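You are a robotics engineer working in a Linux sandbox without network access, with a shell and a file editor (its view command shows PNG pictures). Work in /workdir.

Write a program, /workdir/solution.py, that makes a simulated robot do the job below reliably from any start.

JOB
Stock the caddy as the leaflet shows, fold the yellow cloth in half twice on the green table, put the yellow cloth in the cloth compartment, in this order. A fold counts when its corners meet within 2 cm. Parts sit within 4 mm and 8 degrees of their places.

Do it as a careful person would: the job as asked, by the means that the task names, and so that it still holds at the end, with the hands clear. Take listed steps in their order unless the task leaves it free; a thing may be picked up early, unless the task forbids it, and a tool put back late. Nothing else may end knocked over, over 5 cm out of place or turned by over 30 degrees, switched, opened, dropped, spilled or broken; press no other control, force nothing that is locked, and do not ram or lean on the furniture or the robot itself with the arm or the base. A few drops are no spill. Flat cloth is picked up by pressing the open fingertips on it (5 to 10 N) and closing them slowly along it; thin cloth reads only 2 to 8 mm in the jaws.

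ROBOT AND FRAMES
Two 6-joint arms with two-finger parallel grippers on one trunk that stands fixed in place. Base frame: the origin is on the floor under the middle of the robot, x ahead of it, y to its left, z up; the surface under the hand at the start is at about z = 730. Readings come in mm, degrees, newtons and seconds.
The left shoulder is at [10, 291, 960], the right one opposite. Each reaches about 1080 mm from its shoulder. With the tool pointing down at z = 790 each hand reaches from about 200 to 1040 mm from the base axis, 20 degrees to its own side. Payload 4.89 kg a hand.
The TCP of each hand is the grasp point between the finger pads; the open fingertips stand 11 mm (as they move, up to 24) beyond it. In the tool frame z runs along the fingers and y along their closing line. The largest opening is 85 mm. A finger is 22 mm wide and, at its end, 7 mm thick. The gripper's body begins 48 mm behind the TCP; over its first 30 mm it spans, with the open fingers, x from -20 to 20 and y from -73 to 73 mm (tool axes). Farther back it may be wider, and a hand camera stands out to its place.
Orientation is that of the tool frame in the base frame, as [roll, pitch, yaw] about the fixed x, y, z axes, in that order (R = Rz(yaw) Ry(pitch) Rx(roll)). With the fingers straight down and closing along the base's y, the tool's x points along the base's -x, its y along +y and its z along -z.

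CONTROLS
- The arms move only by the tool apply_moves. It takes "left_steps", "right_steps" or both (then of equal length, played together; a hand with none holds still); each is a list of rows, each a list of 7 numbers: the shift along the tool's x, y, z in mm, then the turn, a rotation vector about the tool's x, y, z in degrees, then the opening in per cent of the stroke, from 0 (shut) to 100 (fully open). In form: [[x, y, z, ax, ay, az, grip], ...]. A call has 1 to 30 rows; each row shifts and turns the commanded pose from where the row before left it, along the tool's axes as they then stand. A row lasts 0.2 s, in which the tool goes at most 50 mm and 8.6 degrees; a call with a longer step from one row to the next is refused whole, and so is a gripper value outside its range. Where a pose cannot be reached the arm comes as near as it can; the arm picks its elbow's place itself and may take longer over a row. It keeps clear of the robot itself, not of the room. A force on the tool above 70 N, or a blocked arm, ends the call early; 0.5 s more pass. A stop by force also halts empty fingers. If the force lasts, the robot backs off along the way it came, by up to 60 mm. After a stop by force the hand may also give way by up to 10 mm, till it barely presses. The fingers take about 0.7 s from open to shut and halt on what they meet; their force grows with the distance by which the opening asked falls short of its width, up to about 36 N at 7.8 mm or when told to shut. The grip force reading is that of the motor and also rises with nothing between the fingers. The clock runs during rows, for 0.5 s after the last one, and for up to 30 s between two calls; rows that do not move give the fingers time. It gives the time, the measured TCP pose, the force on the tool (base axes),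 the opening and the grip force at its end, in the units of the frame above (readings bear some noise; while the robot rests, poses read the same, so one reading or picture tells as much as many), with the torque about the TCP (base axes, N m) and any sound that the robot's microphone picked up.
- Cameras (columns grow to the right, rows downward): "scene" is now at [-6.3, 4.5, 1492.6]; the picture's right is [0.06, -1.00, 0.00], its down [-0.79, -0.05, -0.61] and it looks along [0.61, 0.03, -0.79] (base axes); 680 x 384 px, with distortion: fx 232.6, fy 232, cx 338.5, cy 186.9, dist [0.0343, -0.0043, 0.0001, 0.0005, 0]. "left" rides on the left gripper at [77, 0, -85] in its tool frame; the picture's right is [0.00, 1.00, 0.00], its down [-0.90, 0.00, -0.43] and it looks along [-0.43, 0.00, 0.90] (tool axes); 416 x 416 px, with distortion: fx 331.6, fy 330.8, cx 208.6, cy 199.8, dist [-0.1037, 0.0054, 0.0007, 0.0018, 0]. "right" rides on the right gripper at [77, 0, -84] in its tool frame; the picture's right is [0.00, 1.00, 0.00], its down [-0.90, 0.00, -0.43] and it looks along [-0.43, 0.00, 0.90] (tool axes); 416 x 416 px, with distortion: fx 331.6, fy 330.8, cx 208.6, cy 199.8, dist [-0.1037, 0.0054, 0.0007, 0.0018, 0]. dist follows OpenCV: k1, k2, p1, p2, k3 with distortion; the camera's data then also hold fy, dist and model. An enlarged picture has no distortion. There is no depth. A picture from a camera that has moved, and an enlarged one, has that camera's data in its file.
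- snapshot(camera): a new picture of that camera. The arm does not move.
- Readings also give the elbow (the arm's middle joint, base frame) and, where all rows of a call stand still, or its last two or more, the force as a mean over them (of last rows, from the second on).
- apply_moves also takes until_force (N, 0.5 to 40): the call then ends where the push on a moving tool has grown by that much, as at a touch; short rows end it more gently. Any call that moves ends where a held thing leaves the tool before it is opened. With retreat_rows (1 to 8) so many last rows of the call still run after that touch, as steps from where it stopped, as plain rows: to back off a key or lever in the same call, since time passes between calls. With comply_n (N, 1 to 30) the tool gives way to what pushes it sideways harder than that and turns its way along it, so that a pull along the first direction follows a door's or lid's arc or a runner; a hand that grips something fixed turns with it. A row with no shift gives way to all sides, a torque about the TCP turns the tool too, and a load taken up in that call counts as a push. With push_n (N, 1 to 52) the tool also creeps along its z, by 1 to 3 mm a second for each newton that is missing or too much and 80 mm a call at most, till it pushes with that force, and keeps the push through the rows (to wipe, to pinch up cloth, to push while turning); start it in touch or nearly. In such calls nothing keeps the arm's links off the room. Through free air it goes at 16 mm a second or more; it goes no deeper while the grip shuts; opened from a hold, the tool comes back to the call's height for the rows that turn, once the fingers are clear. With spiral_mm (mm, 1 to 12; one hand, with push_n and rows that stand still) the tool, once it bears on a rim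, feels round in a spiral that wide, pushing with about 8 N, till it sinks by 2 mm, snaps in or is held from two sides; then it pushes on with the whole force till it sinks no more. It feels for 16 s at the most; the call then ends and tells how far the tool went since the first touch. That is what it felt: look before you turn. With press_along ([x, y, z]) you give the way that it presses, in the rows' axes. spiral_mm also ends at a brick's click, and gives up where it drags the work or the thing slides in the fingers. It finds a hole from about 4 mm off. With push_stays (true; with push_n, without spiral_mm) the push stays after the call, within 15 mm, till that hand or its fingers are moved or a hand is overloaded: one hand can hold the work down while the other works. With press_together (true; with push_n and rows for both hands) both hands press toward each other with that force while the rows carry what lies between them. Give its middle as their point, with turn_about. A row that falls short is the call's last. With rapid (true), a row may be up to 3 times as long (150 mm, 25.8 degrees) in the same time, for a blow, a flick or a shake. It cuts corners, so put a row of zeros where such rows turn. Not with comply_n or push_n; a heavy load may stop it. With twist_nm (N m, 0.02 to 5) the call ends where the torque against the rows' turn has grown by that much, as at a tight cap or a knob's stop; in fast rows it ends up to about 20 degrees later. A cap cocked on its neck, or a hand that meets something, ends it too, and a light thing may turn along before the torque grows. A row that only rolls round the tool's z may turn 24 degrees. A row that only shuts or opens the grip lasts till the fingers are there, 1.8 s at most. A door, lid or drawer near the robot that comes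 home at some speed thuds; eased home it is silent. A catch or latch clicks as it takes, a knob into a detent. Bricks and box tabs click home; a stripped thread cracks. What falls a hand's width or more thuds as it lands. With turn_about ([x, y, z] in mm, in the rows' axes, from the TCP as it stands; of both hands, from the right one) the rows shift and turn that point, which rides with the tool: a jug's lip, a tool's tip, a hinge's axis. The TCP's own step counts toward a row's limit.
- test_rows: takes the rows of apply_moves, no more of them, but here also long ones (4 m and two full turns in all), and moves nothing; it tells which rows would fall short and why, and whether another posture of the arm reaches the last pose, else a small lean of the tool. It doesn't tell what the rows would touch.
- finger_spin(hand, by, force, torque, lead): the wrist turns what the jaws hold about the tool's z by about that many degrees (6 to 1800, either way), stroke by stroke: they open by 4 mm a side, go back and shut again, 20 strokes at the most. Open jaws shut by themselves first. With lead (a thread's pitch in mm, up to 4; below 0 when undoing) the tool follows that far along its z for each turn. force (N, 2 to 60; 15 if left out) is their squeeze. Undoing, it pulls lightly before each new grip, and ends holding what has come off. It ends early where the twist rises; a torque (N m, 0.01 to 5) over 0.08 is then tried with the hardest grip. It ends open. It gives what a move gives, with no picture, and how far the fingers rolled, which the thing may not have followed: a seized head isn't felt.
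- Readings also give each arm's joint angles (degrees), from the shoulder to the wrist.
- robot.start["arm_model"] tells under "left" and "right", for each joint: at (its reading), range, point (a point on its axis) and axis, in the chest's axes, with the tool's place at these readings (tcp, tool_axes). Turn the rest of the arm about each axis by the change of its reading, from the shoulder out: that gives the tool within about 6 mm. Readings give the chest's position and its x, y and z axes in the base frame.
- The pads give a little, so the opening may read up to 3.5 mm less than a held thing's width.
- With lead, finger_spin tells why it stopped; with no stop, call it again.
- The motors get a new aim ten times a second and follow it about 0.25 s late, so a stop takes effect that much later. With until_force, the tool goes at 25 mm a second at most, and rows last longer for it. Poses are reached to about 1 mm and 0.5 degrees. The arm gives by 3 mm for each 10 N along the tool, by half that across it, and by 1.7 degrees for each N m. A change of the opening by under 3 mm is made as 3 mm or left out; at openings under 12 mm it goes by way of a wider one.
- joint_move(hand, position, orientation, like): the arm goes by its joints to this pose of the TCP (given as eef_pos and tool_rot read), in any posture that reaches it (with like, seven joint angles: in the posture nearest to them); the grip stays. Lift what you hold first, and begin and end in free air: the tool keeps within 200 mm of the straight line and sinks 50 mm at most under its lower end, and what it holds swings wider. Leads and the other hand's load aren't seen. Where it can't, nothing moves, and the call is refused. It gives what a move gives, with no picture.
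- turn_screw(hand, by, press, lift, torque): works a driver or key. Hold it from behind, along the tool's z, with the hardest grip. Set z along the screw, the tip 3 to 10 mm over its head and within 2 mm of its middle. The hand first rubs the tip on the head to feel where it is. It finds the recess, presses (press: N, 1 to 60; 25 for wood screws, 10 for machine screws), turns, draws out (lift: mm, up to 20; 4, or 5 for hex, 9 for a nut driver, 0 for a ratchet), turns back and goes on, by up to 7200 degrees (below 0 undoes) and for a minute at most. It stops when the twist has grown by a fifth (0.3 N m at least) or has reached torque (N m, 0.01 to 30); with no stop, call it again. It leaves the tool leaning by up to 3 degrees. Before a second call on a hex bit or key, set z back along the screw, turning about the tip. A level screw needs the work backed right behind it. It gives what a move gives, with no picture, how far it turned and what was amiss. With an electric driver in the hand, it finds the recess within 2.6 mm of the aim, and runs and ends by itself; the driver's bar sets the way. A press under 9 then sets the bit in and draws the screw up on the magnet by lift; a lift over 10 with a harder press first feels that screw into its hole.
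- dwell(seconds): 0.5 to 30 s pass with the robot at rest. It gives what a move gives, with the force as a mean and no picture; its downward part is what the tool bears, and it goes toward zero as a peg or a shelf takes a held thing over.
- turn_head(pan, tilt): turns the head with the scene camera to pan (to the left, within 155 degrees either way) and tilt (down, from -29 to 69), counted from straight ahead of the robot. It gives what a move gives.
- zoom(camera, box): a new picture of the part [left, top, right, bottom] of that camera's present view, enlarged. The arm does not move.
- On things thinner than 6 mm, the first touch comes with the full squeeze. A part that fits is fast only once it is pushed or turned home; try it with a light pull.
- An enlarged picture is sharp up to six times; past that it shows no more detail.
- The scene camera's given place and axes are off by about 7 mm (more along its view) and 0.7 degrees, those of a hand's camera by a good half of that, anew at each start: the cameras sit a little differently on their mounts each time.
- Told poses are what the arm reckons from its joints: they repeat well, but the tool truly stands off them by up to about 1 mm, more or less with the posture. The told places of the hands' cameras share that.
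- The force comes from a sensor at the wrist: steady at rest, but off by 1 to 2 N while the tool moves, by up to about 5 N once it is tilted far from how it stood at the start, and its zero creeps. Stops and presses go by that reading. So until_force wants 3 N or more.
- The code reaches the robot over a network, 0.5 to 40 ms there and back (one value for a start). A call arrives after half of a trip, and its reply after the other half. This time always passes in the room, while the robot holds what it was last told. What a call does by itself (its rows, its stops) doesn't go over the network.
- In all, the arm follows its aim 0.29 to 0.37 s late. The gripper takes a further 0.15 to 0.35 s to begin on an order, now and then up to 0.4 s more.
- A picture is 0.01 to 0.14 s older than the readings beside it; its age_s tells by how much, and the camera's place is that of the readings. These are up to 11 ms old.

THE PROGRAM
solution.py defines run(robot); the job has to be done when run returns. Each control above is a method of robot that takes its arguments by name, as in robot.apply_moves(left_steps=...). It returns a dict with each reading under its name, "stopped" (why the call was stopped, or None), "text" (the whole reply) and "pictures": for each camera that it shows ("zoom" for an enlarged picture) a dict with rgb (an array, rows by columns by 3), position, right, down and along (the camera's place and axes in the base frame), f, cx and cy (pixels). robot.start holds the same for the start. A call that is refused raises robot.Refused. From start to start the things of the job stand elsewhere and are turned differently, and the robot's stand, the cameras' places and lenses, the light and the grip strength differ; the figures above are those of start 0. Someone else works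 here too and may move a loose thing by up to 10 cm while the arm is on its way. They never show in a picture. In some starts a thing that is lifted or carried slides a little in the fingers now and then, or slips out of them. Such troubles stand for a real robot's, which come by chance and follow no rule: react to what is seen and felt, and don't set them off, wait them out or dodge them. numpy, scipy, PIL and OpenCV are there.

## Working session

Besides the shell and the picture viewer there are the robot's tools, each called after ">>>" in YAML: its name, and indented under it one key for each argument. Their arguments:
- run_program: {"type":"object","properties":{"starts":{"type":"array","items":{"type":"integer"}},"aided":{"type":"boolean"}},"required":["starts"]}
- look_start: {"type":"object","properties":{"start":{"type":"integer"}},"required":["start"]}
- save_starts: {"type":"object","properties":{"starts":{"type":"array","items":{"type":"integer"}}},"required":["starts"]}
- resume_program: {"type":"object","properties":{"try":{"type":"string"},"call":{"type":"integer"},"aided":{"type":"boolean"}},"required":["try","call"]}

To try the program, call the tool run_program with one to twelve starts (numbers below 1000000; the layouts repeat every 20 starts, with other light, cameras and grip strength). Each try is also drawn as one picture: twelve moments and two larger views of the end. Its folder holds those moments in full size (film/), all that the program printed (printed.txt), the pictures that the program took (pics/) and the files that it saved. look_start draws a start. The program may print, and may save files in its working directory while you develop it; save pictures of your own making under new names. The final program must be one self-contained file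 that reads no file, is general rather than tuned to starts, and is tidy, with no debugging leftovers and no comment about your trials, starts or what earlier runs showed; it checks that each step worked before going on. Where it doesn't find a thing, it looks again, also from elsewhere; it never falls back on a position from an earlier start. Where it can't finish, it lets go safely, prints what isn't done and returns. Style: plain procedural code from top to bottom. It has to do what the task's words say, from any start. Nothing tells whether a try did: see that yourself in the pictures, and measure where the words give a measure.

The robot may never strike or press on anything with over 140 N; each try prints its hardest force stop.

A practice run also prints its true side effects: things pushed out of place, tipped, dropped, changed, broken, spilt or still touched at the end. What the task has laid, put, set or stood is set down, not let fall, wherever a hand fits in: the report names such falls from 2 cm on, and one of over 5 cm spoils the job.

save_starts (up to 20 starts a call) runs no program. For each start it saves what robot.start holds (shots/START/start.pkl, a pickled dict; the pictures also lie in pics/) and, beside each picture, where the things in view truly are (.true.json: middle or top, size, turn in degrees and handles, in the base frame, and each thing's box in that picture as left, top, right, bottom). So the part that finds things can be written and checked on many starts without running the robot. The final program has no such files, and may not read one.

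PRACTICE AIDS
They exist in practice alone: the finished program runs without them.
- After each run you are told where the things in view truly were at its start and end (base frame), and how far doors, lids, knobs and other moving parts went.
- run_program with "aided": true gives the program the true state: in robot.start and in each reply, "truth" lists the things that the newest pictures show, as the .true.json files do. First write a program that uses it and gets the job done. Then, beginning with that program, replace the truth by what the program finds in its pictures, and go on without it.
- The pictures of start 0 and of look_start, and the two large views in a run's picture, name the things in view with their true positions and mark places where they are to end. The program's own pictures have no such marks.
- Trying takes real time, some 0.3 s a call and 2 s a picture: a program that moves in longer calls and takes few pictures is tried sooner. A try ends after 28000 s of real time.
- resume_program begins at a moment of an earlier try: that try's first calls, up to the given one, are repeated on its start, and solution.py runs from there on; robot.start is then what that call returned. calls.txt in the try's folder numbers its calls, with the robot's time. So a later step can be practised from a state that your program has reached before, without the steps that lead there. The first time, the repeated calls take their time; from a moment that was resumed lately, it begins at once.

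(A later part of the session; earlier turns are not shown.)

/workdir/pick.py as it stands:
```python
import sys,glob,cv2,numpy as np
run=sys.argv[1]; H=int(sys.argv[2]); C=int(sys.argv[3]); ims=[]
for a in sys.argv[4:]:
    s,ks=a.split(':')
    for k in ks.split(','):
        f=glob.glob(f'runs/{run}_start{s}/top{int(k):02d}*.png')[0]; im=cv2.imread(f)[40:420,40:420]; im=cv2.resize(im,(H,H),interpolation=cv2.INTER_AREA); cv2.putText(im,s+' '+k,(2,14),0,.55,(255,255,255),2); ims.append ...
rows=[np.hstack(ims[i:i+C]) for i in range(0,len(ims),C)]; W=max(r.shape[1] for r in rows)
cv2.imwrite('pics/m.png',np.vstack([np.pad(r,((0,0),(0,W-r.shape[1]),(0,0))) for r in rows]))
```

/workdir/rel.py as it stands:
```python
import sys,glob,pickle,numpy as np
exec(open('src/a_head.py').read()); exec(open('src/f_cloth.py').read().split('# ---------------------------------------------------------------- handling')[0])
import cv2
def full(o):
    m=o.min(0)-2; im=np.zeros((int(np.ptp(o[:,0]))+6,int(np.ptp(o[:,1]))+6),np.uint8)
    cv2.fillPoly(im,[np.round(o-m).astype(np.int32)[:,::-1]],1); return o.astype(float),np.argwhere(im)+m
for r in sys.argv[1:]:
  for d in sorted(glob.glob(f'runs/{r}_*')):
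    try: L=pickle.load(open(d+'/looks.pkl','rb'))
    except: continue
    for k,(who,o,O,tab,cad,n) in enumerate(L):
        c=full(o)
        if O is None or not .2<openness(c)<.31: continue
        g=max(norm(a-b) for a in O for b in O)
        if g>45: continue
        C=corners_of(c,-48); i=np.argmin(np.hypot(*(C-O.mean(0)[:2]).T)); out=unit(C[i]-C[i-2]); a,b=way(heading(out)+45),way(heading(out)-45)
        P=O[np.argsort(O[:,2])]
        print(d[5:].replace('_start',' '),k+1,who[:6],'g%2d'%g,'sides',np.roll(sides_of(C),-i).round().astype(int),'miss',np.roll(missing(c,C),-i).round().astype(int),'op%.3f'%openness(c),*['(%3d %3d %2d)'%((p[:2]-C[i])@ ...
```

View /workdir/pics/m.png

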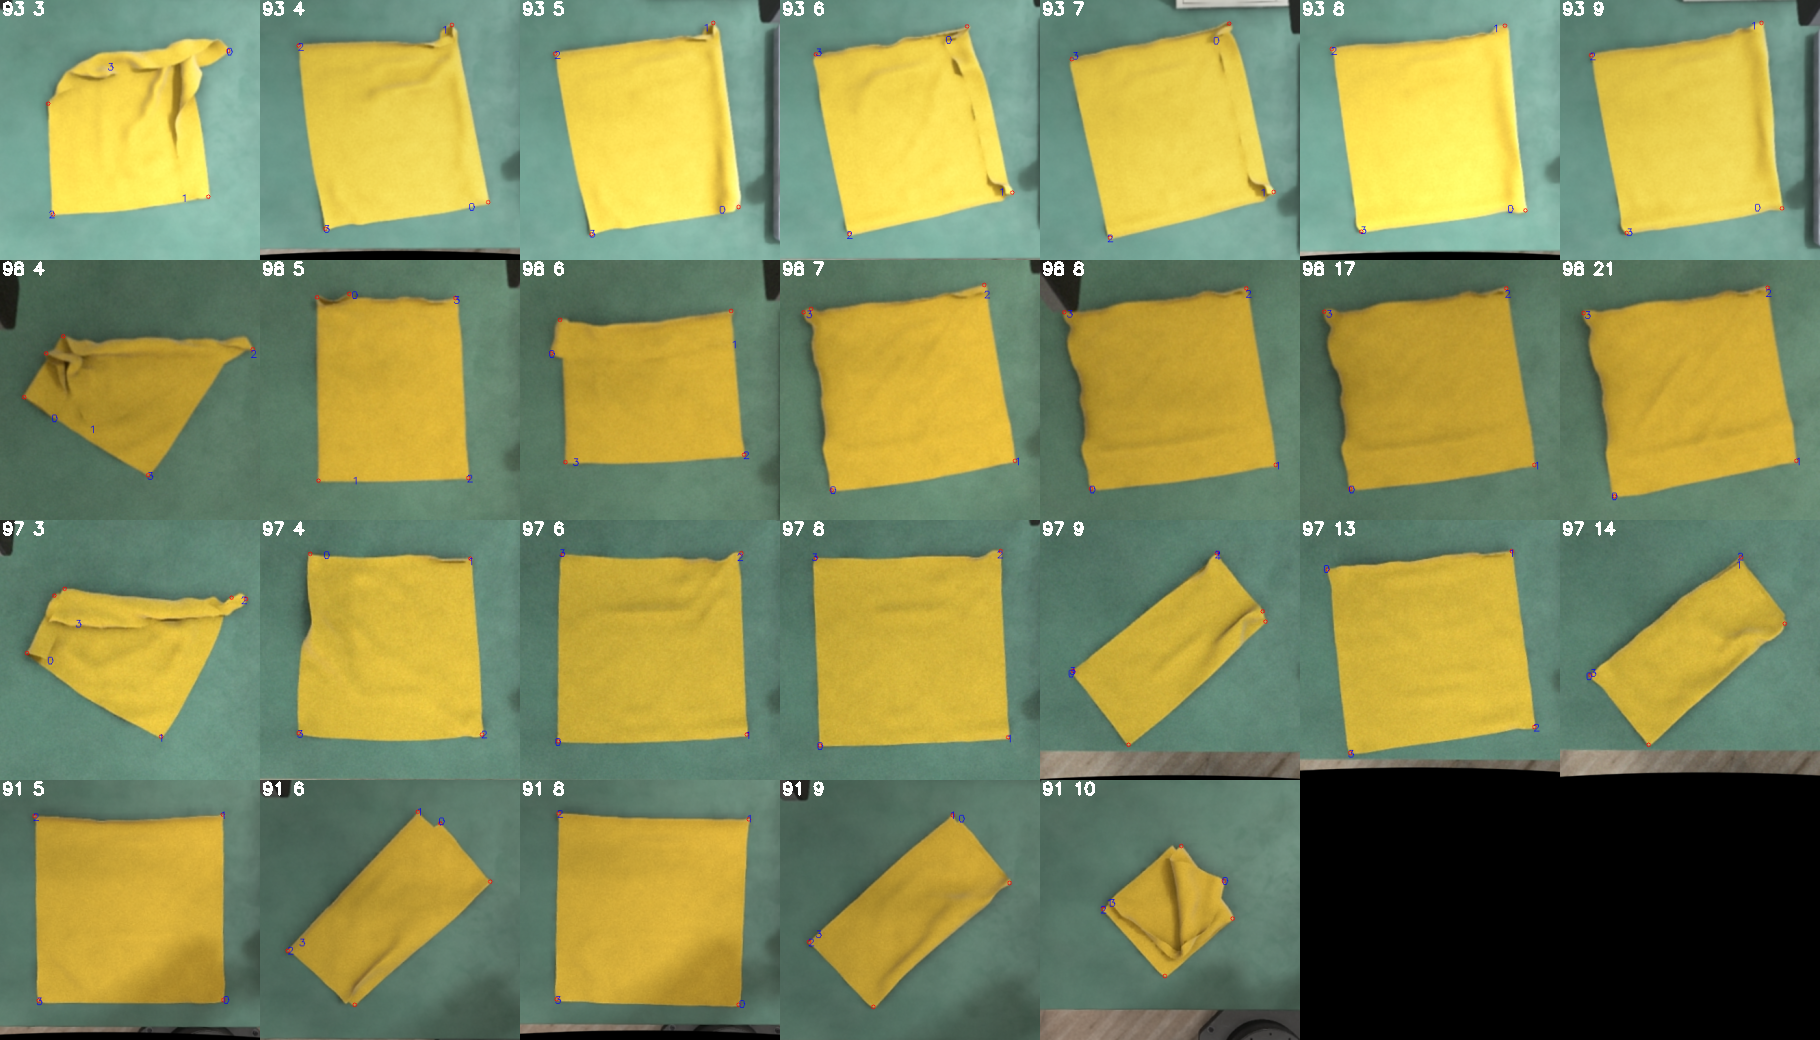

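```bash
cd /workdir && grep -v "^ " runs/069_start98/log.txt | awk '/LOOK 6 /,/LOOK 9 /' | cut -c1-220; grep -v "^ " runs/069_start98/log.txt | awk '/LOOK 21 /,/LOOK 23 /' | cut -c1-220
```

```text
LOOK 6 spread t 340.8 open 0.71 sides [210.1 258.5 201.3 252.3] miss [1.25 -3.7 -1.31 -2.4] gaps (267 163 249 162 320 289)
NOTE pinch_tips ^ rr
#180 346.4 appl touch:1303 (l [690.5 349.4 772.9] F [-0.20 0.60 0.30] w 35.5 gf 0) (r [699.2 138.8 772.6] F [0.10 0.30 -0.20] w 36.3 gf 0)
#181 348.1 appl press:1271 (l [690.3 349.4 753.3] F [-0.10 1.30 2.9] w 35.5 gf 0) (r [699.2 140.9 753.2] F [-1.20 -0.80 4.4] w 36.7 gf 0)
#182 349.2 appl press:1271 (l [690.4 349.4 753.2] F [-0.50 1.7 7.3] w 35.9 gf 0) (r [699.2 140.9 753.1] F [-1.7 -1.10 6.2] w 36.7 gf 1)
#183 351.9 appl slide_fingers:1290 (l [707.8 350.0 760.5] F [0.30 0.90 0.00] w 2.0 gf 43) (r [717.2 140.9 760.3] F [-0.60 0.30 -0.40] w 2.0 gf 42)
PINCH pinch_tips True (l [691.4 348.8] 2.0 43) (r [699.7 140.6] 2.0 42)
#184 354.8 appl carry_cloth:1345 (l [490.7 365.9 1029.5] F [0.50 1.00 -0.30] w 2.0 gf 43) (r [490.1 163.3 1028.5] F [0.90 -0.30 -0.10] w 2.0 gf 43)
#185 356.1 appl stretch_edge:1528 (l [490.9 372.1 1029.1] F [0.40 -1.10 0.10] w 2.0 gf 43) (r [491.0 156.7 1028.5] F [-0.60 1.40 -0.70] w 2.0 gf 43) STOP 4 (right hand): the force on the tool changed by as much as was a
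#186 361.0 appl carry_cloth:1345 (l [835.5 367.5 761.5] F [0.30 0.90 0.20] w 2.0 gf 43) (r [826.2 160.5 760.9] F [-0.10 0.70 0.60] w 2.0 gf 42)
#187 364.1 appl unroll:1351 (l [883.2 368.1 759.4] F [-0.40 0.90 0.10] w 17.9 gf 0) (r [874.1 161.4 759.3] F [-2.3 1.10 2.9] w 17.9 gf 0)
#188 365.4 appl unroll:1353 (l [883.6 367.5 859.9] F [0.10 0.70 -0.40] w 17.9 gf 0) (r [874.9 161.4 859.2] F [0.00 1.7 0.20] w 17.9 gf 0)
#189 370.3 appl look_down:1093 (l [769.1 261.9 1120.2] F [0.50 0.60 -0.50] w 84.6 gf 0) (r [599.6 -67.4 989.8] F [-0.30 0.90 -0.40] w 85.0 gf 0)
#190 None snap snapshot:327
LOOK 7 spread t 370.3 open 0.94 sides [257.6 256.5 268.6 275.0] miss [3.4 -5.4 -7.3 5.7] gaps (273 248 262 260 364 374) faults [0.80 1.7 2.0 1.05] skew 2.7
NOTE iron -37
#191 374.9 appl touch:1303 (l [841.3 190.4 773.0] F [0.30 1.00 0.20] w 27.7 gf 0)
#192 376.6 appl press:1271 (l [841.9 191.8 754.3] F [-0.90 0.80 3.0] w 27.7 gf 1)
#193 377.7 appl press:1271 (l [841.9 191.8 754.2] F [-1.30 1.00 4.6] w 28.1 gf 0)
#194 380.8 appl slide_fingers:1290 (l [864.4 175.0 811.1] F [0.30 0.90 0.10] w 83.9 gf 0)
NOTE iron 52
#195 386.1 appl touch:1303 (l [822.5 358.6 773.7] F [0.00 1.40 0.50] w 28.1 gf 0)
#196 387.8 appl press:1271 (l [822.6 359.6 754.2] F [-0.20 0.90 3.3] w 28.1 gf 0)
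#197 388.9 appl press:1271 (l [822.6 359.6 754.1] F [-0.10 0.90 4.5] w 28.1 gf 0)
#198 390.0 appl press:1271 (l [822.6 359.6 754.1] F [-0.30 1.00 4.9] w 28.1 gf 0)
#199 393.1 appl slide_fingers:1290 (l [839.3 381.1 810.8] F [0.30 0.90 -0.40] w 84.2 gf 0)
#200 396.0 appl look_down:1093 (l [769.2 262.8 1120.1] F [0.50 0.90 -0.10] w 84.2 gf 0) (r [598.7 -67.7 989.6] F [-0.30 -0.20 0.00] w 85.0 gf 0)
#201 None snap snapshot:327
LOOK 8 smooth t 396.0 open 0.96 sides [265.8 264.9 264.9 274.3] miss [3.9 0.25 -2.9 3.5] gaps (273 255 263 260 366 377) faults [0.81 0.76 1.36 0.99] skew 7.4
#202 397.8 appl look_down:1093 (l [786.2 327.8 1150.5] F [0.40 -0.40 0.00] w 84.2 gf 0) (r [598.7 -67.5 989.6] F [0.20 0.30 -0.20] w 85.0 gf 0)
#203 None snap snapshot:327
LOOK 9 smooth t 397.8 open 0.95 sides [265.1 263.0 264.3 273.1] miss [4.3 -0.91 -4.3 2.9] gaps (273 255 263 260 366 377) faults [0.92 0.89 1.44 0.95] skew 6.2
LOOK 21 smooth t 488.6 open 0.96 sides [257.1 263.0 276.2 272.3] miss [1.7 -1.9 -3.7 2.4] gaps (274 250 266 268 373 375) faults [0.66 1.17 0.80 0.62] skew 0.16
FLAT 488.6 (274 250 266 268 373 375) 0.16
#247 493.3 appl touch:1303 (l [801.9 495.2 839.9] F [-0.40 0.90 0.70] w 44.5 gf 0) (r [840.4 249.5 856.8] F [1.30 0.20 0.00] w 44.1 gf 0)
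PINCH first_fold False (l [802.2 495.2] 44.5 0) (r [842.6 263.2] 44.1 0)
NOTE let_go
#248 494.4 appl let_go:1325 (l [801.7 495.1 919.5] F [-0.40 0.90 0.10] w 44.5 gf 0) (r [838.6 248.3 909.1] F [0.20 0.60 -0.40] w 44.1 gf 0)
#249 496.1 appl let_go:1327 (l [801.7 495.0 919.9] F [0.00 0.80 0.40] w 41.7 gf 0) (r [838.6 248.3 909.3] F [0.10 0.50 -0.30] w 41.3 gf 0)
#250 500.6 appl look_down:1093 (l [746.4 253.3 1119.6] F [0.00 0.60 -0.30] w 85.0 gf 0) (r [600.1 -75.8 990.1] F [-0.40 0.00 -0.10] w 85.0 gf 0)
#251 None snap snapshot:327
LOOK 22 fold_an t 500.6 open 0.93 sides [277.6 259.0 240.7 281.0] miss [0.85 15.5 -35.3 9.5] gaps (274 250 266 268 373 375) faults [0.50 3.5 5.6 1.40] skew 2.6
#252 502.8 appl look_down:1093 (l [798.9 382.1 1149.9] F [0.10 0.40 0.50] w 85.0 gf 0) (r [600.0 -75.8 990.1] F [-0.40 -0.10 -0.10] w 85.0 gf 0)
#253 None snap snapshot:327
LOOK 23 fold_an t 502.8 open 0.95 sides [256.3 262.1 274.9 271.1] miss [1.30 -1.45 -3.9 2.1] gaps (274 250 266 268 373 375) faults [0.62 1.23 0.84 0.70] skew 0.72
```

```bash
cd /workdir && cat src/b_move.py; sed -n '/^def unroll/,/^def iron/p' src/f_cloth.py; cat dev/hooks.py | head -60
```

```text
# ---------------------------------------------------------------- the arms

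def shoulder(hand):
    return np.array([60.0, 420.0 * SIDE[hand], 960.0])


def wrist(hand, p, R):
    """The wrist's middle seen from the shoulder, the normal of the arm's plane and the axis that bends the wrist."""
    centre = p - 242 * R[:, 2] - shoulder(hand)
    swing = heading(centre) + SIDE[hand] * np.degrees(np.arcsin(min(1.0, 134 / norm(centre[:2]))))
    normal = flat(way(swing + 90))
    return centre, normal, unit(np.cross(R[:, 2], normal))


def stretch_and_roll(hand, p, R):
    """How far the arm has to stretch for a pose, and the angle of its last joint."""
    centre, normal, axis = wrist(hand, p, R)
    span = centre - 100 * axis
    roll = np.degrees(np.arctan2(-R[:, 0] @ np.cross(axis, R[:, 2]), -R[:, 0] @ axis))
    return norm(span - normal * (span @ normal)), SIDE[hand] * roll


def reachable(hand, p, R):
    stretch, roll = stretch_and_roll(hand, p, R)
    return STRETCH[0] < stretch < STRETCH[1] and abs(roll) < 160


def arm_line(hand, p, R):
    """Points along the arm from the elbow to the gripper's body."""
    centre, normal, axis = wrist(hand, p, R)
    bend = centre - 100 * axis
    forearm = bend + SIDE[hand] * 127 * normal
    span = forearm - normal * (forearm @ normal)
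    length = min(norm(span), 816)
    along = (length ** 2 + 425 ** 2 - 392 ** 2) / (2 * length)
    elbow = along * unit(span) + np.sqrt(max(0, 425 ** 2 - along ** 2)) * np.cross(unit(span), normal)
    joints = [elbow, forearm, bend, centre, centre + 142 * R[:, 2]]
    return shoulder(hand) + np.vstack([np.linspace(a, b, 8) for a, b in zip(joints, joints[1:])])


def lines_apart(one, other):
    """Whether the two arms, given by their lines, have room beside each other."""
    return np.linalg.norm(one[:, None] - other, axis=2).min() > 135


def finger_length(opening):
    """How far the fingertips stand beyond the TCP."""
    return np.sqrt(57.15 ** 2 - (opening / 2 - 4.9) ** 2) - 32.9


@cache
def hand_points(opening):
    """Points all over the fingers, the gripper, the camera and the wrist, in the tool frame."""
    tip, jaw = finger_length(opening), opening / 2
    boxes = [((-11, 11), (jaw, jaw + 8), (tip - 20, tip)), ((-11, 11), (jaw, jaw + 14), (tip - 40, tip - 20)),
             ((-14, 14), (jaw, jaw + 28), (-48, tip - 40)), ((-20, 20), (0, max(jaw + 31, 62)), (-78, -48)),
             ((-38, 38), (0, 50), (-150, -78)), ((50, 102), (0, 23), (-115, -74)), ((-45, 45), (0, 45), (-290, -150))]
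    half = np.vstack([np.stack(np.meshgrid(*[np.linspace(a, b, int((b - a) / 14) + 2) for a, b in box]), -1).reshape(-1, 3)
                      for box in boxes])
    return np.vstack([half, half * [1, -1, 1]])


def box_gap(local, half):
    beyond = abs(local) - half
    return (np.linalg.norm(np.maximum(beyond, 0), axis=1) + np.minimum(beyond.max(1), 0)).min(initial=np.inf)


def in_compartment(points, margin=0):
    local = (points[..., :2] - in_caddy(COMPARTMENT)[:2]) @ spin(S['caddy'][2])[:2, :2]
    return (abs(local) < COMPARTMENT_HALF + margin).all(-1)


def clearance(points, but=None):
    """The least distance from the points to the caddy, the leaflet and the parts."""
    foot, angle = S['leaflet']
    gaps = [box_gap((points[~in_compartment(points, -10)] - in_caddy([0, 0, 12])) @ spin(S['caddy'][2]), (*CADDY_HALF, 12)),
            box_gap((points - foot) @ spin(angle) @ turn([0, 20, 0]) - [70, 0, 141], (76, 216, 147))]
    for name, pose in S['parts'].items():
        if name != but:
            local = (points - middle(name, pose)) @ pose[1]
            if name == 'fuse pack':
                gaps.append(box_gap(local, (*FUSE_HALF, height(name) / 2)))
            else:
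                gaps.append(box_gap(np.c_[np.hypot(local[:, 0], local[:, 1]), local[:, 2]], (radius(name), height(name) / 2)))
    return min(gaps)


def call(control, **arguments):
    reply = getattr(S['robot'], control)(**arguments)
    if 'left_eef_pos' in reply:
        S['reply'] = reply
    return reply


def width(hand):
    return S['reply'][hand + '_width']


def force(hand):
    return np.array(S['reply'][hand + '_ft_force'], float)


def measured(hand):
    angles = S['reply'][hand + '_tool_rot']
    return np.array(S['reply'][hand + '_eef_pos'], float), Rotation.from_euler('xyz', angles, degrees=True).as_matrix()


def move(ways, step=45, wait=0, **options):
    """Move hands together along straight lines. ways gives each hand's stations (position, rotation, opening),
    where None or nothing keeps a value. Tells whether the move ran to its end."""
    aims = {hand: S['aim'][hand] for hand in ways}
    rows = {hand: [] for hand in ways}
    for stations in zip(*ways.values()):
        legs, count = {}, 1
        for hand, station in zip(ways, stations):
            p, R, opening = (*station, None, None)[:3]
            p0, R0 = aims[hand]
            aims[hand] = (p0 if p is None else np.array(p, float), R0 if R is None else R)
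            if opening is not None:
                S['grip'][hand] = float(np.clip(opening / 0.85, 0, 100))
            legs[hand] = (R0, aims[hand][0] - p0, Rotation.from_matrix(R0.T @ aims[hand][1]).as_rotvec(degrees=True))
            count = max(count, int(np.ceil(norm(legs[hand][1]) / step)), int(np.ceil(norm(legs[hand][2]) / 8)))
        for hand, (R0, shift, rotation) in legs.items():
            rows[hand] += [[*(shift @ R0 @ turn(rotation * i / count) / count).tolist(), *(rotation / count).tolist(),
                            S['grip'][hand]] for i in range(count)]
    for hand in ways:
        rows[hand] += [[0, 0, 0, 0, 0, 0, S['grip'][hand]]] * wait
    for first in range(0, len(rows[hand]), 30):
        steps = {hand + '_steps': rows[hand][first:first + 30] for hand in ways}
        if call('apply_moves', **steps, **options)['stopped']:
            break
    misses = {hand: norm(measured(hand)[0] - aims[hand][0]) for hand in ways}
    for hand in ways:
        exact = not S['reply']['stopped'] and 'push_n' not in options and misses[hand] < 8
        S['aim'][hand] = aims[hand] if exact else measured(hand)
    return not S['reply']['stopped'] and max(misses.values()) < 25


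def go(hand, p=None, R=None, opening=None, **options):
    return move({hand: [(p, R, opening)]}, **options)


def shifted(hand, shift):
    return S['aim'][hand][0] + shift


def lifted(hand, z):
    """The hand's position, raised to a height over the table if it is lower."""
    return shifted(hand, UP * max(0.0, TABLE + z - S['aim'][hand][0][2]))


def route(hand, start, goal):
    """Stations from one pose to another that turn the last joint through its middle, not against its stop."""
    first, last = (stretch_and_roll(hand, *pose)[1] for pose in (start, goal))
    if abs(last - first) < 140:
        return [goal]
    return [((start[0] + goal[0]) / 2, goal[1] @ spin(SIDE[hand] * (last - first) / 2)), goal]


def along_route(stations):
    """Poses on the way through the stations."""
    for (p0, R0), (p1, R1) in zip(stations, stations[1:]):
        rotation = Rotation.from_matrix(R0.T @ R1).as_rotvec(degrees=True)
        for share in np.linspace(0, 1, int(norm(p1 - p0) / 25 + norm(rotation) / 20) + 2):
            yield p0 + share * (p1 - p0), R0 @ turn(share * rotation)


def ways_apart(ways):
    """Whether both arms have room beside each other as they go through their stations together."""
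    for share in np.arange(0.25, len(ways['left']), 0.25):
        lines = []
        for hand in HANDS:
            (p0, R0), (p1, R1) = (station[:2] for station in ([S['aim'][hand]] + ways[hand])[int(share):int(share) + 2])
            rotation = Rotation.from_matrix(R0.T @ R1).as_rotvec(degrees=True)
            lines.append(arm_line(hand, p0 + share % 1 * (p1 - p0), R0 @ turn(share % 1 * rotation)))
        if not lines_apart(*lines):
            return False
    return True


def travel(hand, p, R, opening=None, then=()):
    """Take an empty hand to a pose over the things on the table, and on through further stations."""
    points = hand_points(85)
    for z in (150, 220, 290, 360):
        first = (lifted(hand, z), S['aim'][hand][1])
        stations = [first] + route(hand, first, (p + UP * max(0, TABLE + z - p[2]), R))
        if 'leaflet' not in S or min(clearance(q + points @ A.T) for q, A in along_route(stations)) > 8:
            break
    stations = [first] + [(q, A, opening) for q, A in stations[1:] + [(p, R)]]
    return move({hand: stations + list(then)}, wait=1)


def park(hand):
    travel(hand, np.array(PARKED[hand], float), down())


def view(point, R, distance):
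    """The pose from which a hand's camera sees a point a little above the picture's middle."""
    return point - R @ (CAMERA + distance * np.array([-0.27, 0, 0.963])), R


def snapshot(hand):
    return remounted(call('snapshot', camera=hand)['pictures'][hand], S['mount'][hand])


def head_picture(point=None, size=0):
    """The head's whole picture, or an enlarged one that spans about this size around a point."""
    if point is None:
        pic = S['wide'] = call('snapshot', camera='scene')['pictures']['scene']
    else:
        wide = S['wide']
        u, v = project(wide, point - S['head shift'])
        half = size / 2 * wide['f'] / ((point - wide['position']) @ wide['along'])
        box = np.clip([u - 1.77 * half, v - half, u + 1.77 * half, v + half], 0, wide['rgb'].shape[1::-1] * 2)
        pic = call('zoom', camera='scene', box=[int(edge) for edge in box])['pictures']['zoom']
    return dict(pic, position=pic['position'] + S['head shift'])
def unroll(spots, turned, ahead, z):
    """Let go of a rolled-up hem and brush it open: the fingers slide ahead, low over the cloth, and rise."""
    move({hand: [(None, None, 18), (None,), (None,)] + [fingertips_at(spot + x * ahead, z, turned[hand], 18) for x in (0, 48)]
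          for hand, spot in spots.items()}, step=11)
    move({hand: [(lifted(hand, 130),)] for hand in spots})


def iron(corner, inward, floor=0):

# ======== development hooks
import sys as _sys, pickle as _pk, time as _tm
_T={}; _PICS=[]
def _f(v):
    if isinstance(v,(tuple,list)): return '('+' '.join(_f(x) for x in v)+')'
    if isinstance(v,np.ndarray):
        if v.shape==(3,3): return 'R'+_f(Rotation.from_matrix(v).as_euler('xyz',degrees=True))
        return '['+' '.join(_f(x) for x in v)+']' if v.size<13 else f'<{v.shape}>'
    if isinstance(v,(float,np.floating)): return f'{v:.2f}' if abs(v)<1.5 else f'{v:.1f}'
    if isinstance(v,dict): return '{}'
    return str(v)
def log(*a): open('log.txt','a').write(' '.join(_f(v) for v in a)+'\n')
_call=call; _N=[0]
def call(control,**kw):
    r=_call(control,**kw); _N[0]+=1
    f=_sys._getframe(1); st=[]
    while f and len(st)<3:
        if f.f_code.co_name not in('move','go','w','<lambda>','call'): st.append(f'{f.f_code.co_name}:{f.f_lineno}')
        f=f.f_back
    hs=[h for h in HANDS if h+'_steps' in kw]
    log(f'#{_N[0]}',r.get('time'),control[:4],st[0],*[(h[0],np.array(r[h+'_eef_pos']),'F',np.array(r[h+'_ft_force']),'w',r[h+'_width'],'gf',round(r[h+'_grasp_force'])) for h in hs],*(['STOP',r['stopped'][15:80]] if r.get('stopped') else []))
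    ex=[l for l in r.get('text','').split('\n') if l.strip() and not l.startswith(('left','right','chest','head','time','truth','scene','zoom'))]
    ex=[l for l in ex if not l.startswith('stopped')]
    if ex and control=='apply_moves': log('     TEXT',' | '.join(ex)[:200])
    for t in r.get('truth') or []:
        n=t['name'].replace('orange ',''); o=_T.get(n)
        if 'centre' in t and n!='yellow cloth' and 'shirt' not in n and o and (norm(np.subtract(o['centre'],t['centre']))>1.5 or abs(o.get('tilt',0)-t.get('tilt',0))>1): log('     TRUTH',n,np.array(t['centre']),'tilt',t.get('tilt'),'yaw',t.get('yaw'),'was',np.array(o['centre']))
        _T[n]=t
    return r
def _wrap(n,show=lambda a,r:r):
    g=globals()[n]
    def w(*a,**k):
        r=g(*a,**k); log('   ',n,*[x for x in a if isinstance(x,str)],'->',show(a,r)); return r
    globals()[n]=w
def _err(a,r):
    t=_T.get(a[1]); return (r[1],'err',middle(a[1],r[0])-t['centre']) if t else r
def _held(a,r):
    t=_T.get(a[1]); _PICS.append(({k:v for k,v in a[0].items() if k in('rgb','position','right','down','along','f','fy','cx','cy','dist')},a[1],a[2],measured('right'),S['caddy'],t)); _pk.dump(_PICS,open('held.pkl','wb'))
    return (r[1],'d',r[0][0]-a[2][0],r[0][1]-a[2][1],'err',middle(a[1],held_pose(r[0]))-t['centre'] if t else 0)
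for _n in('fit_mount','fit_caddy','upside_down','seated','parts_from_hand','table_bounds','find_leaflet'): _wrap(_n)
_wrap('fit_resting',_err); _wrap('plan_grasp',lambda a,r:(r[0],round(heading(r[1][1][:,1])-90),r[2])); _wrap('likeness',lambda a,r:r) if 0 else 0

_lk=likeness
def likeness(pic,name,pose,shifts):
    r=_lk(pic,name,pose,shifts)
    if len(shifts)==1: log('    likeness',name,r)
    return r
```

```bash
cd /workdir && for s in 91 97 94; do echo == $s; awk '/^FLAT/,/^FOLD/' runs/069_start$s/log.txt | grep -v "TEXT\|snap\|look_down\|LOOK" | cut -c1-190 | head -36; done
```

```text
== 91
FLAT 305.8 (270 274 269 273 386 383) 2.0
#170 310.9 appl touch:1303 (l [520.4 380.7 774.9] F [0.30 0.40 -0.30] w 44.0 gf 0) (r [518.7 140.2 770.5] F [-0.60 0.90 -0.50] w 44.4 gf 0)
   C ((388 121 1) (658 125 11) (655 399 12) (386 394 1))
#171 312.5 appl press:1271 (l [518.1 380.8 753.0] F [-0.40 0.50 7.1] w 44.4 gf 0) (r [519.5 140.3 752.2] F [-0.70 0.40 4.7] w 44.4 gf 0)
   C ((388 121 1) (658 125 11) (655 399 12) (386 394 1))
#172 313.5 appl press:1271 (l [518.3 380.9 752.9] F [-0.90 0.10 8.2] w 44.4 gf 1) (r [519.6 140.3 752.2] F [-1.5 -0.20 7.1] w 44.9 gf 1)
   C ((388 121 1) (658 125 11) (655 399 11) (386 394 1))
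#173 322.9 appl slide_fingers:1290 (l [518.3 380.5 762.5] F [-0.20 0.20 1.10] w 2.0 gf 30) (r [518.6 140.9 761.0] F [-0.80 1.10 -0.30] w 2.4 gf 3)
   C ((412 121 1) (653 138 11) (626 413 12) (409 394 1))
PINCH first_fold True (l [518.8 380.9] 2.0 30) (r [519.3 140.3] 2.4 3)
#174 326.4 appl carry_cloth:1345 (l [532.0 443.8 894.3] F [0.20 -0.20 0.10] w 2.0 gf 30) (r [686.9 263.8 893.9] F [-0.30 0.20 -1.30] w 2.4 gf 3)
   C ((710 254 32) (708 271 7) (522 474 25) (511 435 28))
#175 330.4 appl carry_cloth:1345 (l [406.7 331.9 762.3] F [0.60 0.80 0.50] w 2.0 gf 30) (r [565.6 155.5 762.0] F [-3.1 1.20 -0.70] w 2.4 gf 4)
   C ((667 217 1) (681 249 12) (477 438 13) (490 421 1))
#176 333.2 appl first_fold:1609 (l [379.7 308.0 881.8] F [1.20 0.50 0.00] w 16.1 gf 0) (r [539.3 131.1 881.6] F [-2.3 0.40 -1.9] w 16.5 gf 0)
   C ((667 217 1) (681 249 11) (478 438 13) (490 421 1))
   C ((667 217 1) (681 249 11) (478 438 13) (490 421 1))
FOLD 1 1 False 337.0 sides [278.2 151.8 281.2 124.4] miss [2.7 5.6 5.3 -2.4] 0.51 seam 28 gaps (36 277 24 270 291 257) 
FLAT 383.7 (271 277 272 269 385 386) -0.52
#201 388.9 appl touch:1303 (l [518.2 384.7 771.7] F [-0.10 0.10 0.00] w 44.4 gf 0) (r [511.0 144.8 771.3] F [0.40 0.90 -0.70] w 44.4 gf 0)
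   C ((378 132 1) (649 121 10) (656 398 10) (384 401 2))
#202 390.4 appl press:1271 (l [519.2 385.3 752.8] F [-0.70 0.10 7.9] w 44.9 gf 0) (r [511.8 144.8 752.2] F [-0.60 0.10 4.3] w 44.4 gf 0)
   C ((378 132 1) (649 121 10) (656 398 10) (384 401 2))
#203 391.4 appl press:1271 (l [519.2 385.3 752.8] F [-0.50 0.20 8.1] w 44.9 gf 1) (r [511.9 144.9 752.2] F [-1.00 -0.60 5.8] w 44.4 gf 1)
   C ((378 132 1) (649 121 10) (656 398 10) (384 401 2))
#204 392.4 appl press:1271 (l [519.2 385.3 752.8] F [-0.50 0.50 8.0] w 44.9 gf 1) (r [511.7 144.9 752.2] F [0.30 -0.90 8.0] w 44.4 gf 0)
   C ((378 132 1) (649 121 10) (656 398 10) (384 401 2))
#205 402.0 appl slide_fingers:1290 (l [518.5 385.1 760.9] F [0.30 0.30 -0.80] w 2.4 gf 4) (r [512.0 144.8 760.7] F [0.30 0.70 -0.60] w 2.4 gf 4)
   C ((407 124 1) (631 122 10) (638 401 12) (400 395 2))
PINCH first_fold True (l [518.5 385.1] 2.4 4) (r [511.3 144.6] 2.4 4)
#206 405.7 appl carry_cloth:1345 (l [532.1 444.4 894.2] F [0.10 0.00 -0.20] w 2.4 gf 5) (r [688.0 262.7 894.0] F [-1.10 0.80 -0.30] w 2.4 gf 4)
   C ((721 256 31) (722 268 22) (534 472 21) (527 441 18))
#207 409.8 appl carry_cloth:1345 (l [407.4 331.8 762.1] F [0.30 0.60 0.30] w 2.4 gf 5) (r [566.6 154.3 762.9] F [-2.5 0.90 -1.00] w 2.4 gf 4)
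   C ((675 216 1) (680 229 11) (493 436 13) (505 425 1))
#208 412.6 appl first_fold:1609 (l [381.0 307.9 881.8] F [0.90 0.50 -0.20] w 16.5 gf 0) (r [539.7 130.3 881.7] F [-2.3 1.00 -0.70] w 16.5 gf 0)
   C ((675 216 1) (680 229 11) (494 436 12) (506 425 1))
== 97
FLAT 360.0 (277 270 271 276 384 389) -2.5
#193 365.2 appl touch:1303 (l [745.9 427.5 770.5] F [-1.00 -1.10 0.40] w 44.4 gf 0) (r [753.3 194.1 772.7] F [0.10 0.60 0.60] w 44.1 gf 0)
   C ((609 440 4) (620 163 1) (889 177 15) (885 448 1))
#194 366.8 appl press:1271 (l [746.7 427.3 752.6] F [-1.10 -0.20 5.1] w 44.4 gf 0) (r [753.2 195.0 753.7] F [0.40 0.20 5.5] w 44.1 gf 1)
   C ((609 440 4) (620 163 1) (889 177 15) (885 448 1))
#195 367.8 appl press:1271 (l [746.8 427.3 752.6] F [-1.5 -0.40 6.7] w 44.4 gf 1) (r [753.1 195.0 753.6] F [-0.10 0.00 7.7] w 44.1 gf 1)
   C ((609 440 4) (620 163 1) (889 177 15) (885 448 1))
#196 368.9 appl press:1271 (l [746.9 427.3 752.5] F [-2.1 -0.40 8.6] w 44.7 gf 1) (r [753.1 195.0 753.6] F [-0.10 0.10 7.3] w 44.1 gf 1)
   C ((609 440 4) (620 163 1) (889 177 15) (885 448 1))
#197 369.9 appl press:1271 (l [746.9 427.3 752.5] F [-1.8 -0.10 8.4] w 44.7 gf 1) (r [753.0 195.0 753.6] F [-0.40 -0.10 9.1] w 44.4 gf 2)
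   C ((609 440 4) (620 163 1) (889 177 15) (885 448 1))
#198 380.0 appl slide_fingers:1290 (l [746.7 427.4 760.2] F [-0.30 -1.20 0.30] w 2.1 gf 30) (r [752.8 194.4 760.9] F [0.30 0.80 0.10] w 2.1 gf 30)
   C ((625 437 3) (647 162 1) (870 172 15) (869 443 1))
PINCH first_fold True (l [746.3 427.8] 2.1 30) (r [753.3 185.9] 2.1 30)
#199 383.4 appl carry_cloth:1345 (l [696.7 490.9 894.3] F [-0.30 -0.40 0.80] w 2.1 gf 30) (r [836.2 309.9 887.2] F [-0.90 1.20 1.9] w 2.1 gf 30)
   C ((680 490 16) (876 301 32) (884 306 32) (690 498 17))
#200 387.5 appl carry_cloth:1345 (l [572.2 378.1 762.8] F [0.30 -3.0 1.5] w 2.1 gf 30) (r [724.0 209.0 761.6] F [-0.30 1.6 2.1] w 1.5 gf 29)
   C ((664 476 1) (836 261 10) (838 262 16) (668 475 1))
#201 390.3 appl first_fold:1609 (l [545.2 354.1 882.7] F [0.10 -2.2 0.60] w 15.9 gf 0) (r [697.6 184.7 881.2] F [-0.70 1.10 1.00] w 15.6 gf 0)
   C ((664 476 1) (836 261 10) (838 262 15) (668 474 1))
   C ((664 476 1) (836 261 10) (838 262 15) (668 474 1))
FOLD 1 1 False 394.3 sides [276.6 120.7 271.3 141.1] miss [2.9 5.5 -3.3 1.30] 0.48 seam 35 gaps (275 5 272 4 276 271) 
FLAT 479.9 (272 258 274 272 385 376) 1.29
#240 484.9 appl touch:1303 (l [694.2 439.8 771.5] F [0.20 -1.30 1.40] w 44.1 gf 0) (r [725.3 200.4 771.8] F [0.80 0.40 0.80] w 44.1 gf 0)
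   C ((828 474 1) (851 203 13) (596 167 1) (558 438 3))
#241 486.5 appl press:1271 (l [695.7 440.2 752.9] F [-0.80 -1.20 5.7] w 44.4 gf 1) (r [725.2 200.6 752.8] F [0.20 -0.70 3.9] w 44.4 gf 0)
   C ((828 474 1) (851 203 13) (596 167 1) (558 438 3))
#242 487.5 appl press:1271 (l [695.8 440.2 752.8] F [-1.5 -1.30 9.5] w 44.7 gf 1) (r [725.3 200.6 752.8] F [-0.60 -1.30 7.1] w 44.4 gf 1)
   C ((828 474 1) (851 203 13) (596 167 1) (558 438 3))
#243 488.6 appl press:1271 (l [695.8 440.2 752.8] F [-1.6 -1.30 9.4] w 44.7 gf 1) (r [725.3 200.6 752.7] F [-0.80 -1.40 8.6] w 44.4 gf 2)
   C ((828 474 1) (851 203 13) (596 167 1) (558 438 3))
#244 497.2 appl slide_fingers:1290 (l [695.5 440.2 760.1] F [0.00 -1.00 0.50] w 2.4 gf 6) (r [725.6 201.0 759.9] F [0.00 0.10 -0.20] w 7.5 gf 29)
   C ((813 475 2) (835 202 14) (616 168 1) (573 439 3))
PINCH first_fold True (l [695.1 439.7] 2.4 6) (r [725.5 200.7] 7.5 29)
#245 500.6 appl carry_cloth:1345 (l [693.7 494.1 894.7] F [0.20 -0.60 1.20] w 2.4 gf 5) (r [840.2 305.6 887.8] F [-1.00 0.80 1.9] w 2.4 gf 13)
   C ((686 509 18) (886 328 41) (881 310 31) (685 499 17))
== 94
FLAT 351.5 (269 277 272 271 386 384) -2.9
#187 357.2 appl touch:1303 (l [661.8 242.3 771.2] F [0.00 -0.70 -0.10] w 44.4 gf 0) (r [634.1 -1.30 770.4] F [0.90 0.10 0.20] w 44.0 gf 0)
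   C ((768 -31 11) (501 -1 1) (531 274 1) (801 238 5))
#188 358.9 appl press:1271 (l [663.0 242.4 752.9] F [-1.10 0.10 5.8] w 44.4 gf 0) (r [634.3 2.1 752.9] F [-0.30 -0.20 4.6] w 44.4 gf 0)
   C ((768 -31 11) (501 -1 1) (531 274 1) (801 238 5))
#189 359.9 appl press:1271 (l [662.9 242.4 752.8] F [-0.50 0.10 8.3] w 44.9 gf 1) (r [634.5 2.2 752.8] F [-0.90 -1.40 8.5] w 44.4 gf 1)
   C ((768 -31 11) (501 -1 1) (531 274 1) (801 238 5))
#190 368.0 appl slide_fingers:1290 (l [661.8 242.4 761.4] F [0.20 0.00 -1.30] w 2.4 gf 3) (r [634.2 2.2 761.2] F [1.40 0.00 -0.40] w 2.4 gf 5)
   C ((750 -30 13) (517 -2 1) (547 273 1) (785 241 6))
PINCH first_fold True (l [662.1 242.1] 2.4 3) (r [634.0 1.7] 2.4 5)
#191 371.5 appl carry_cloth:1345 (l [633.9 295.3 894.5] F [0.10 -0.90 -0.20] w 2.4 gf 2) (r [792.7 116.6 893.7] F [0.70 0.00 0.00] w 2.4 gf 4)
   C ((823 116 24) (817 115 25) (629 314 20) (640 314 19))
#192 375.6 appl carry_cloth:1345 (l [508.7 183.7 762.3] F [0.60 -0.90 0.40] w 2.4 gf 2) (r [670.0 5.4 762.1] F [1.10 0.90 0.00] w 2.4 gf 5)
   C ((779 76 18) (776 77 13) (595 283 11) (600 282 14))
#193 378.4 appl first_fold:1609 (l [482.2 159.4 881.5] F [1.00 -0.70 0.30] w 16.5 gf 0) (r [642.5 -18.4 881.3] F [0.50 0.80 -0.50] w 16.5 gf 0)
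   C ((778 76 18) (776 77 13) (595 283 11) (600 283 13))
   C ((778 76 18) (776 77 13) (595 283 11) (600 283 13))
FOLD 1 1 True 382.1 sides [272.4 134.4 276.6 136.3] miss [0.91 -0.32 0.80 0.81] 0.50 seam 10 gaps (5 274 5 273 276 271) 
```

```bash
cd /workdir && python3 rel.py 069 | cut -c1-170; ls runs/069_start91 | head -30; head -c 600 runs/069_start91/calls.txt; python3 pick.py 069 230 8 80:7,8,9,10,11 85:6,7,8,9,10 88:12,13,14,15,16 89:6,7,8,9,10 95:12,13,14,15,16 82:7,8,9,10,11
```

```text
069 80 8 fold_a g19 sides [142 136 136 136] miss [4 5 2 3] op0.252 ( -4  -6  1) (  2  -4  5) (-10  -1  8) ( -6   3 17)
069 80 9 fold_a g16 sides [144 136 135 137] miss [1 5 3 3] op0.255 ( -5  -7  1) (  0  -5  4) ( -6   0 10) ( -1   2 13)
069 80 10 put_aw g17 sides [143 135 135 138] miss [2 3 2 2] op0.255 ( -7  -8 -2) (  0  -7  2) ( -7  -3 11) ( -3   0 13)
069 80 11 put_aw g15 sides [138 136 134 140] miss [1 9 3 6] op0.250 ( -7  -3  7) (  2  -2 11) ( -5   3 19) ( -2   3 20)
069 82 8 fold_a g13 sides [136 135 138 135] miss [2 5 1 2] op0.248 ( -3  -2  1) (  0  -4  5) (  1  -1  5) ( -6  -2 14)
069 82 9 fold_a g14 sides [136 136 138 135] miss [2 5 2 3] op0.249 ( -3  -1  1) (  1  -1  5) (  0  -3  6) ( -4  -2 15)
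069 82 10 put_aw g20 sides [137 136 138 136] miss [3 4 2 3] op0.251 ( -3  -2 -5) (  0  -5  3) (  2  -2  3) ( -4  -3 15)
069 82 11 put_aw g12 sides [132 134 137 139] miss [3 3 3 5] op0.247 ( -7   1  7) (  0   1 10) ( -2  -1 11) ( -8   2 19)
069 85 7 fold_a g23 sides [137 135 138 140] miss [2 2 1 2] op0.255 ( -2  -3  1) (-20  -5  6) (  2   0  7) ( -7   0  9)
069 85 8 fold_a g13 sides [137 135 138 140] miss [2 2 2 2] op0.255 ( -2  -2  1) (  2   0  5) ( -7   0  5) (-11  -1  7)
069 85 9 put_aw g16 sides [137 136 138 141] miss [3 2 1 2] op0.256 ( -4  -3 -8) (  0   0  2) ( -8   1  3) (-12  -1  6)
069 85 10 put_aw g16 sides [132 129 138 145] miss [ 2  3  5 10] op0.247 ( -9  -3  7) (  0   2 11) ( -7   0 12) (-15   1 12)
069 88 13 fold_a g22 sides [141 134 135 138] miss [6 1 2 2] op0.251 ( -5  -6  1) (  0  -6  4) ( -9  -3 18) (-10  -7 23)
069 88 14 fold_a g17 sides [142 134 135 138] miss [6 1 2 1] op0.252 ( -5  -5  1) (  1  -5  3) ( -8  -2 12) ( -6  -5 18)
069 88 15 put_aw g26 sides [142 135 135 140] miss [8 1 2 1] op0.255 (-10  -9 -10) (  0  -7 -3) ( -9  -3 11) ( -8  -7 16)
069 88 16 put_aw g28 sides [142 135 135 140] miss [9 2 3 2] op0.254 (-13 -14 -10) (  0 -10 -5) ( -7  -3 10) ( -9  -8 17)
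069 89 7 fold_a g28 sides [139 139 134 133] miss [3 6 2 2] op0.249 (-13   0  1) ( -1   0  7) ( -1  -6  8) ( -7 -22 18)
069 89 8 fold_a g28 sides [139 138 134 134] miss [3 5 2 1] op0.249 (-13   0  1) ( -1   0  6) (  0  -6  7) ( -7 -22 18)
069 89 9 put_aw g30 sides [141 139 134 135] miss [4 6 1 2] op0.252 (-14  -1 -3) ( -1  -1  3) (  0  -6  5) ( -6 -21 18)
069 89 10 put_aw g37 sides [138 132 135 136] miss [3 6 6 2] op0.244 (-19   2  7) ( -1   1 13) (  0  -7 13) (  1 -27 18)
069 90 11 fold_a g16 sides [140 133 136 136] miss [0 2 1 2] op0.250 ( -1  -2  1) (  3  -4  5) (  1   2  9) ( -7   3 14)
069 90 12 fold_a g10 sides [141 133 135 137] miss [1 2 1 2] op0.251 ( -2  -2  1) (  3  -4  4) (  1   3  5) (  0   1 10)
069 90 13 put_aw g12 sides [142 133 135 138] miss [1 2 1 2] op0.253 ( -4  -4 -1) (  0  -6  4) ( -1   1  5) ( -3   1 10)
069 90 14 put_aw g15 sides [140 134 136 139] miss [2 5 4 2] op0.254 ( -7  -1  7) (  2  -4  9) (  0   3 13) ( -6   4 18)
069 94 11 fold_a g19 sides [135 135 137 136] miss [2 1 1 1] op0.248 (  0   0  5) (  0   0  6) ( -5   0 15) (-13  -7 17)
069 94 12 fold_a g 8 sides [137 134 136 135] miss [3 1 1 1] op0.248 (  0  -1  4) (  1  -1  4) ( -4   0 10) ( -1  -1 12)
069 94 13 put_aw g11 sides [138 137 136 136] miss [3 1 1 1] op0.251 (  1  -2  0) (  0  -1  2) ( -4   0 10) (  0  -1 11)
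069 94 14 put_aw g 8 sides [136 136 135 133] miss [2 2 2 2] op0.246 ( -1   0 10) (  0   0 12) ( -4   0 16) ( -2   0 18)
069 95 13 fold_a g19 sides [136 128 139 139] miss [-1  4  1  4] op0.245 ( -6   0  5) ( -1  -1  6) (  4  -2 16) (-11   0 23)
069 95 14 fold_a g19 sides [140 129 137 141] miss [2 5 2 3] op0.250 (-14  -2  3) ( -9  -3  3) (  4  -5  8) ( -5   0 16)
069 95 15 put_aw g19 sides [139 127 135 138] miss [2 4 0 3] op0.244 (-12  -2  3) ( -7  -3  4) (  6  -6  9) ( -2  -1 17)
069 95 16 put_aw g25 sides [134 138 136 147] miss [4 3 3 4] op0.259 (-13  -1  7) (-23  -3  8) (  1  -2 12) ( -5   0 16)
calls.txt
film
film.png
log.txt
looks.pkl
pics
printed.txt
solution.py
top01_fold_an.png
top02_spread.png
top03_spread.png
top04_spread.png
top05_smooth.png
top06_fold_an.png
top07_spread.png
top08_smooth.png
top09_fold_an.png
top10_fold_an.png
top11_spread.png
top12_spread.png
top13_spread.png
1 3.0 s apply_moves
2 3.0 s snapshot
3 3.2 s zoom
4 7.0 s apply_moves
5 7.0 s snapshot
6 10.1 s apply_moves
7 10.1 s snapshot
8 13.5 s apply_moves
9 13.5 s snapshot
10 18.4 s apply_moves
11 22.0 s apply_moves
12 22.1 s snapshot
13 25.2 s apply_moves
14 25.3 s snapshot
15 28.6 s apply_moves
16 28.7 s snapshot
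17 34.0 s apply_moves
18 34.0 s snapshot
19 34.1 s zoom
20 35.8 s zoom
21 41.4 s apply_moves
22 41.4 s snapshot
23 43.3 s apply_moves
24 43.3 s snapshot
25 46.6 s apply_moves
26 48.6 s apply_moves
27 53.0 s apply_moves
28 53.0 s snapshot
29 54.0 s apply_moves
30 54.8 s apply_moves
31 57.5 
```

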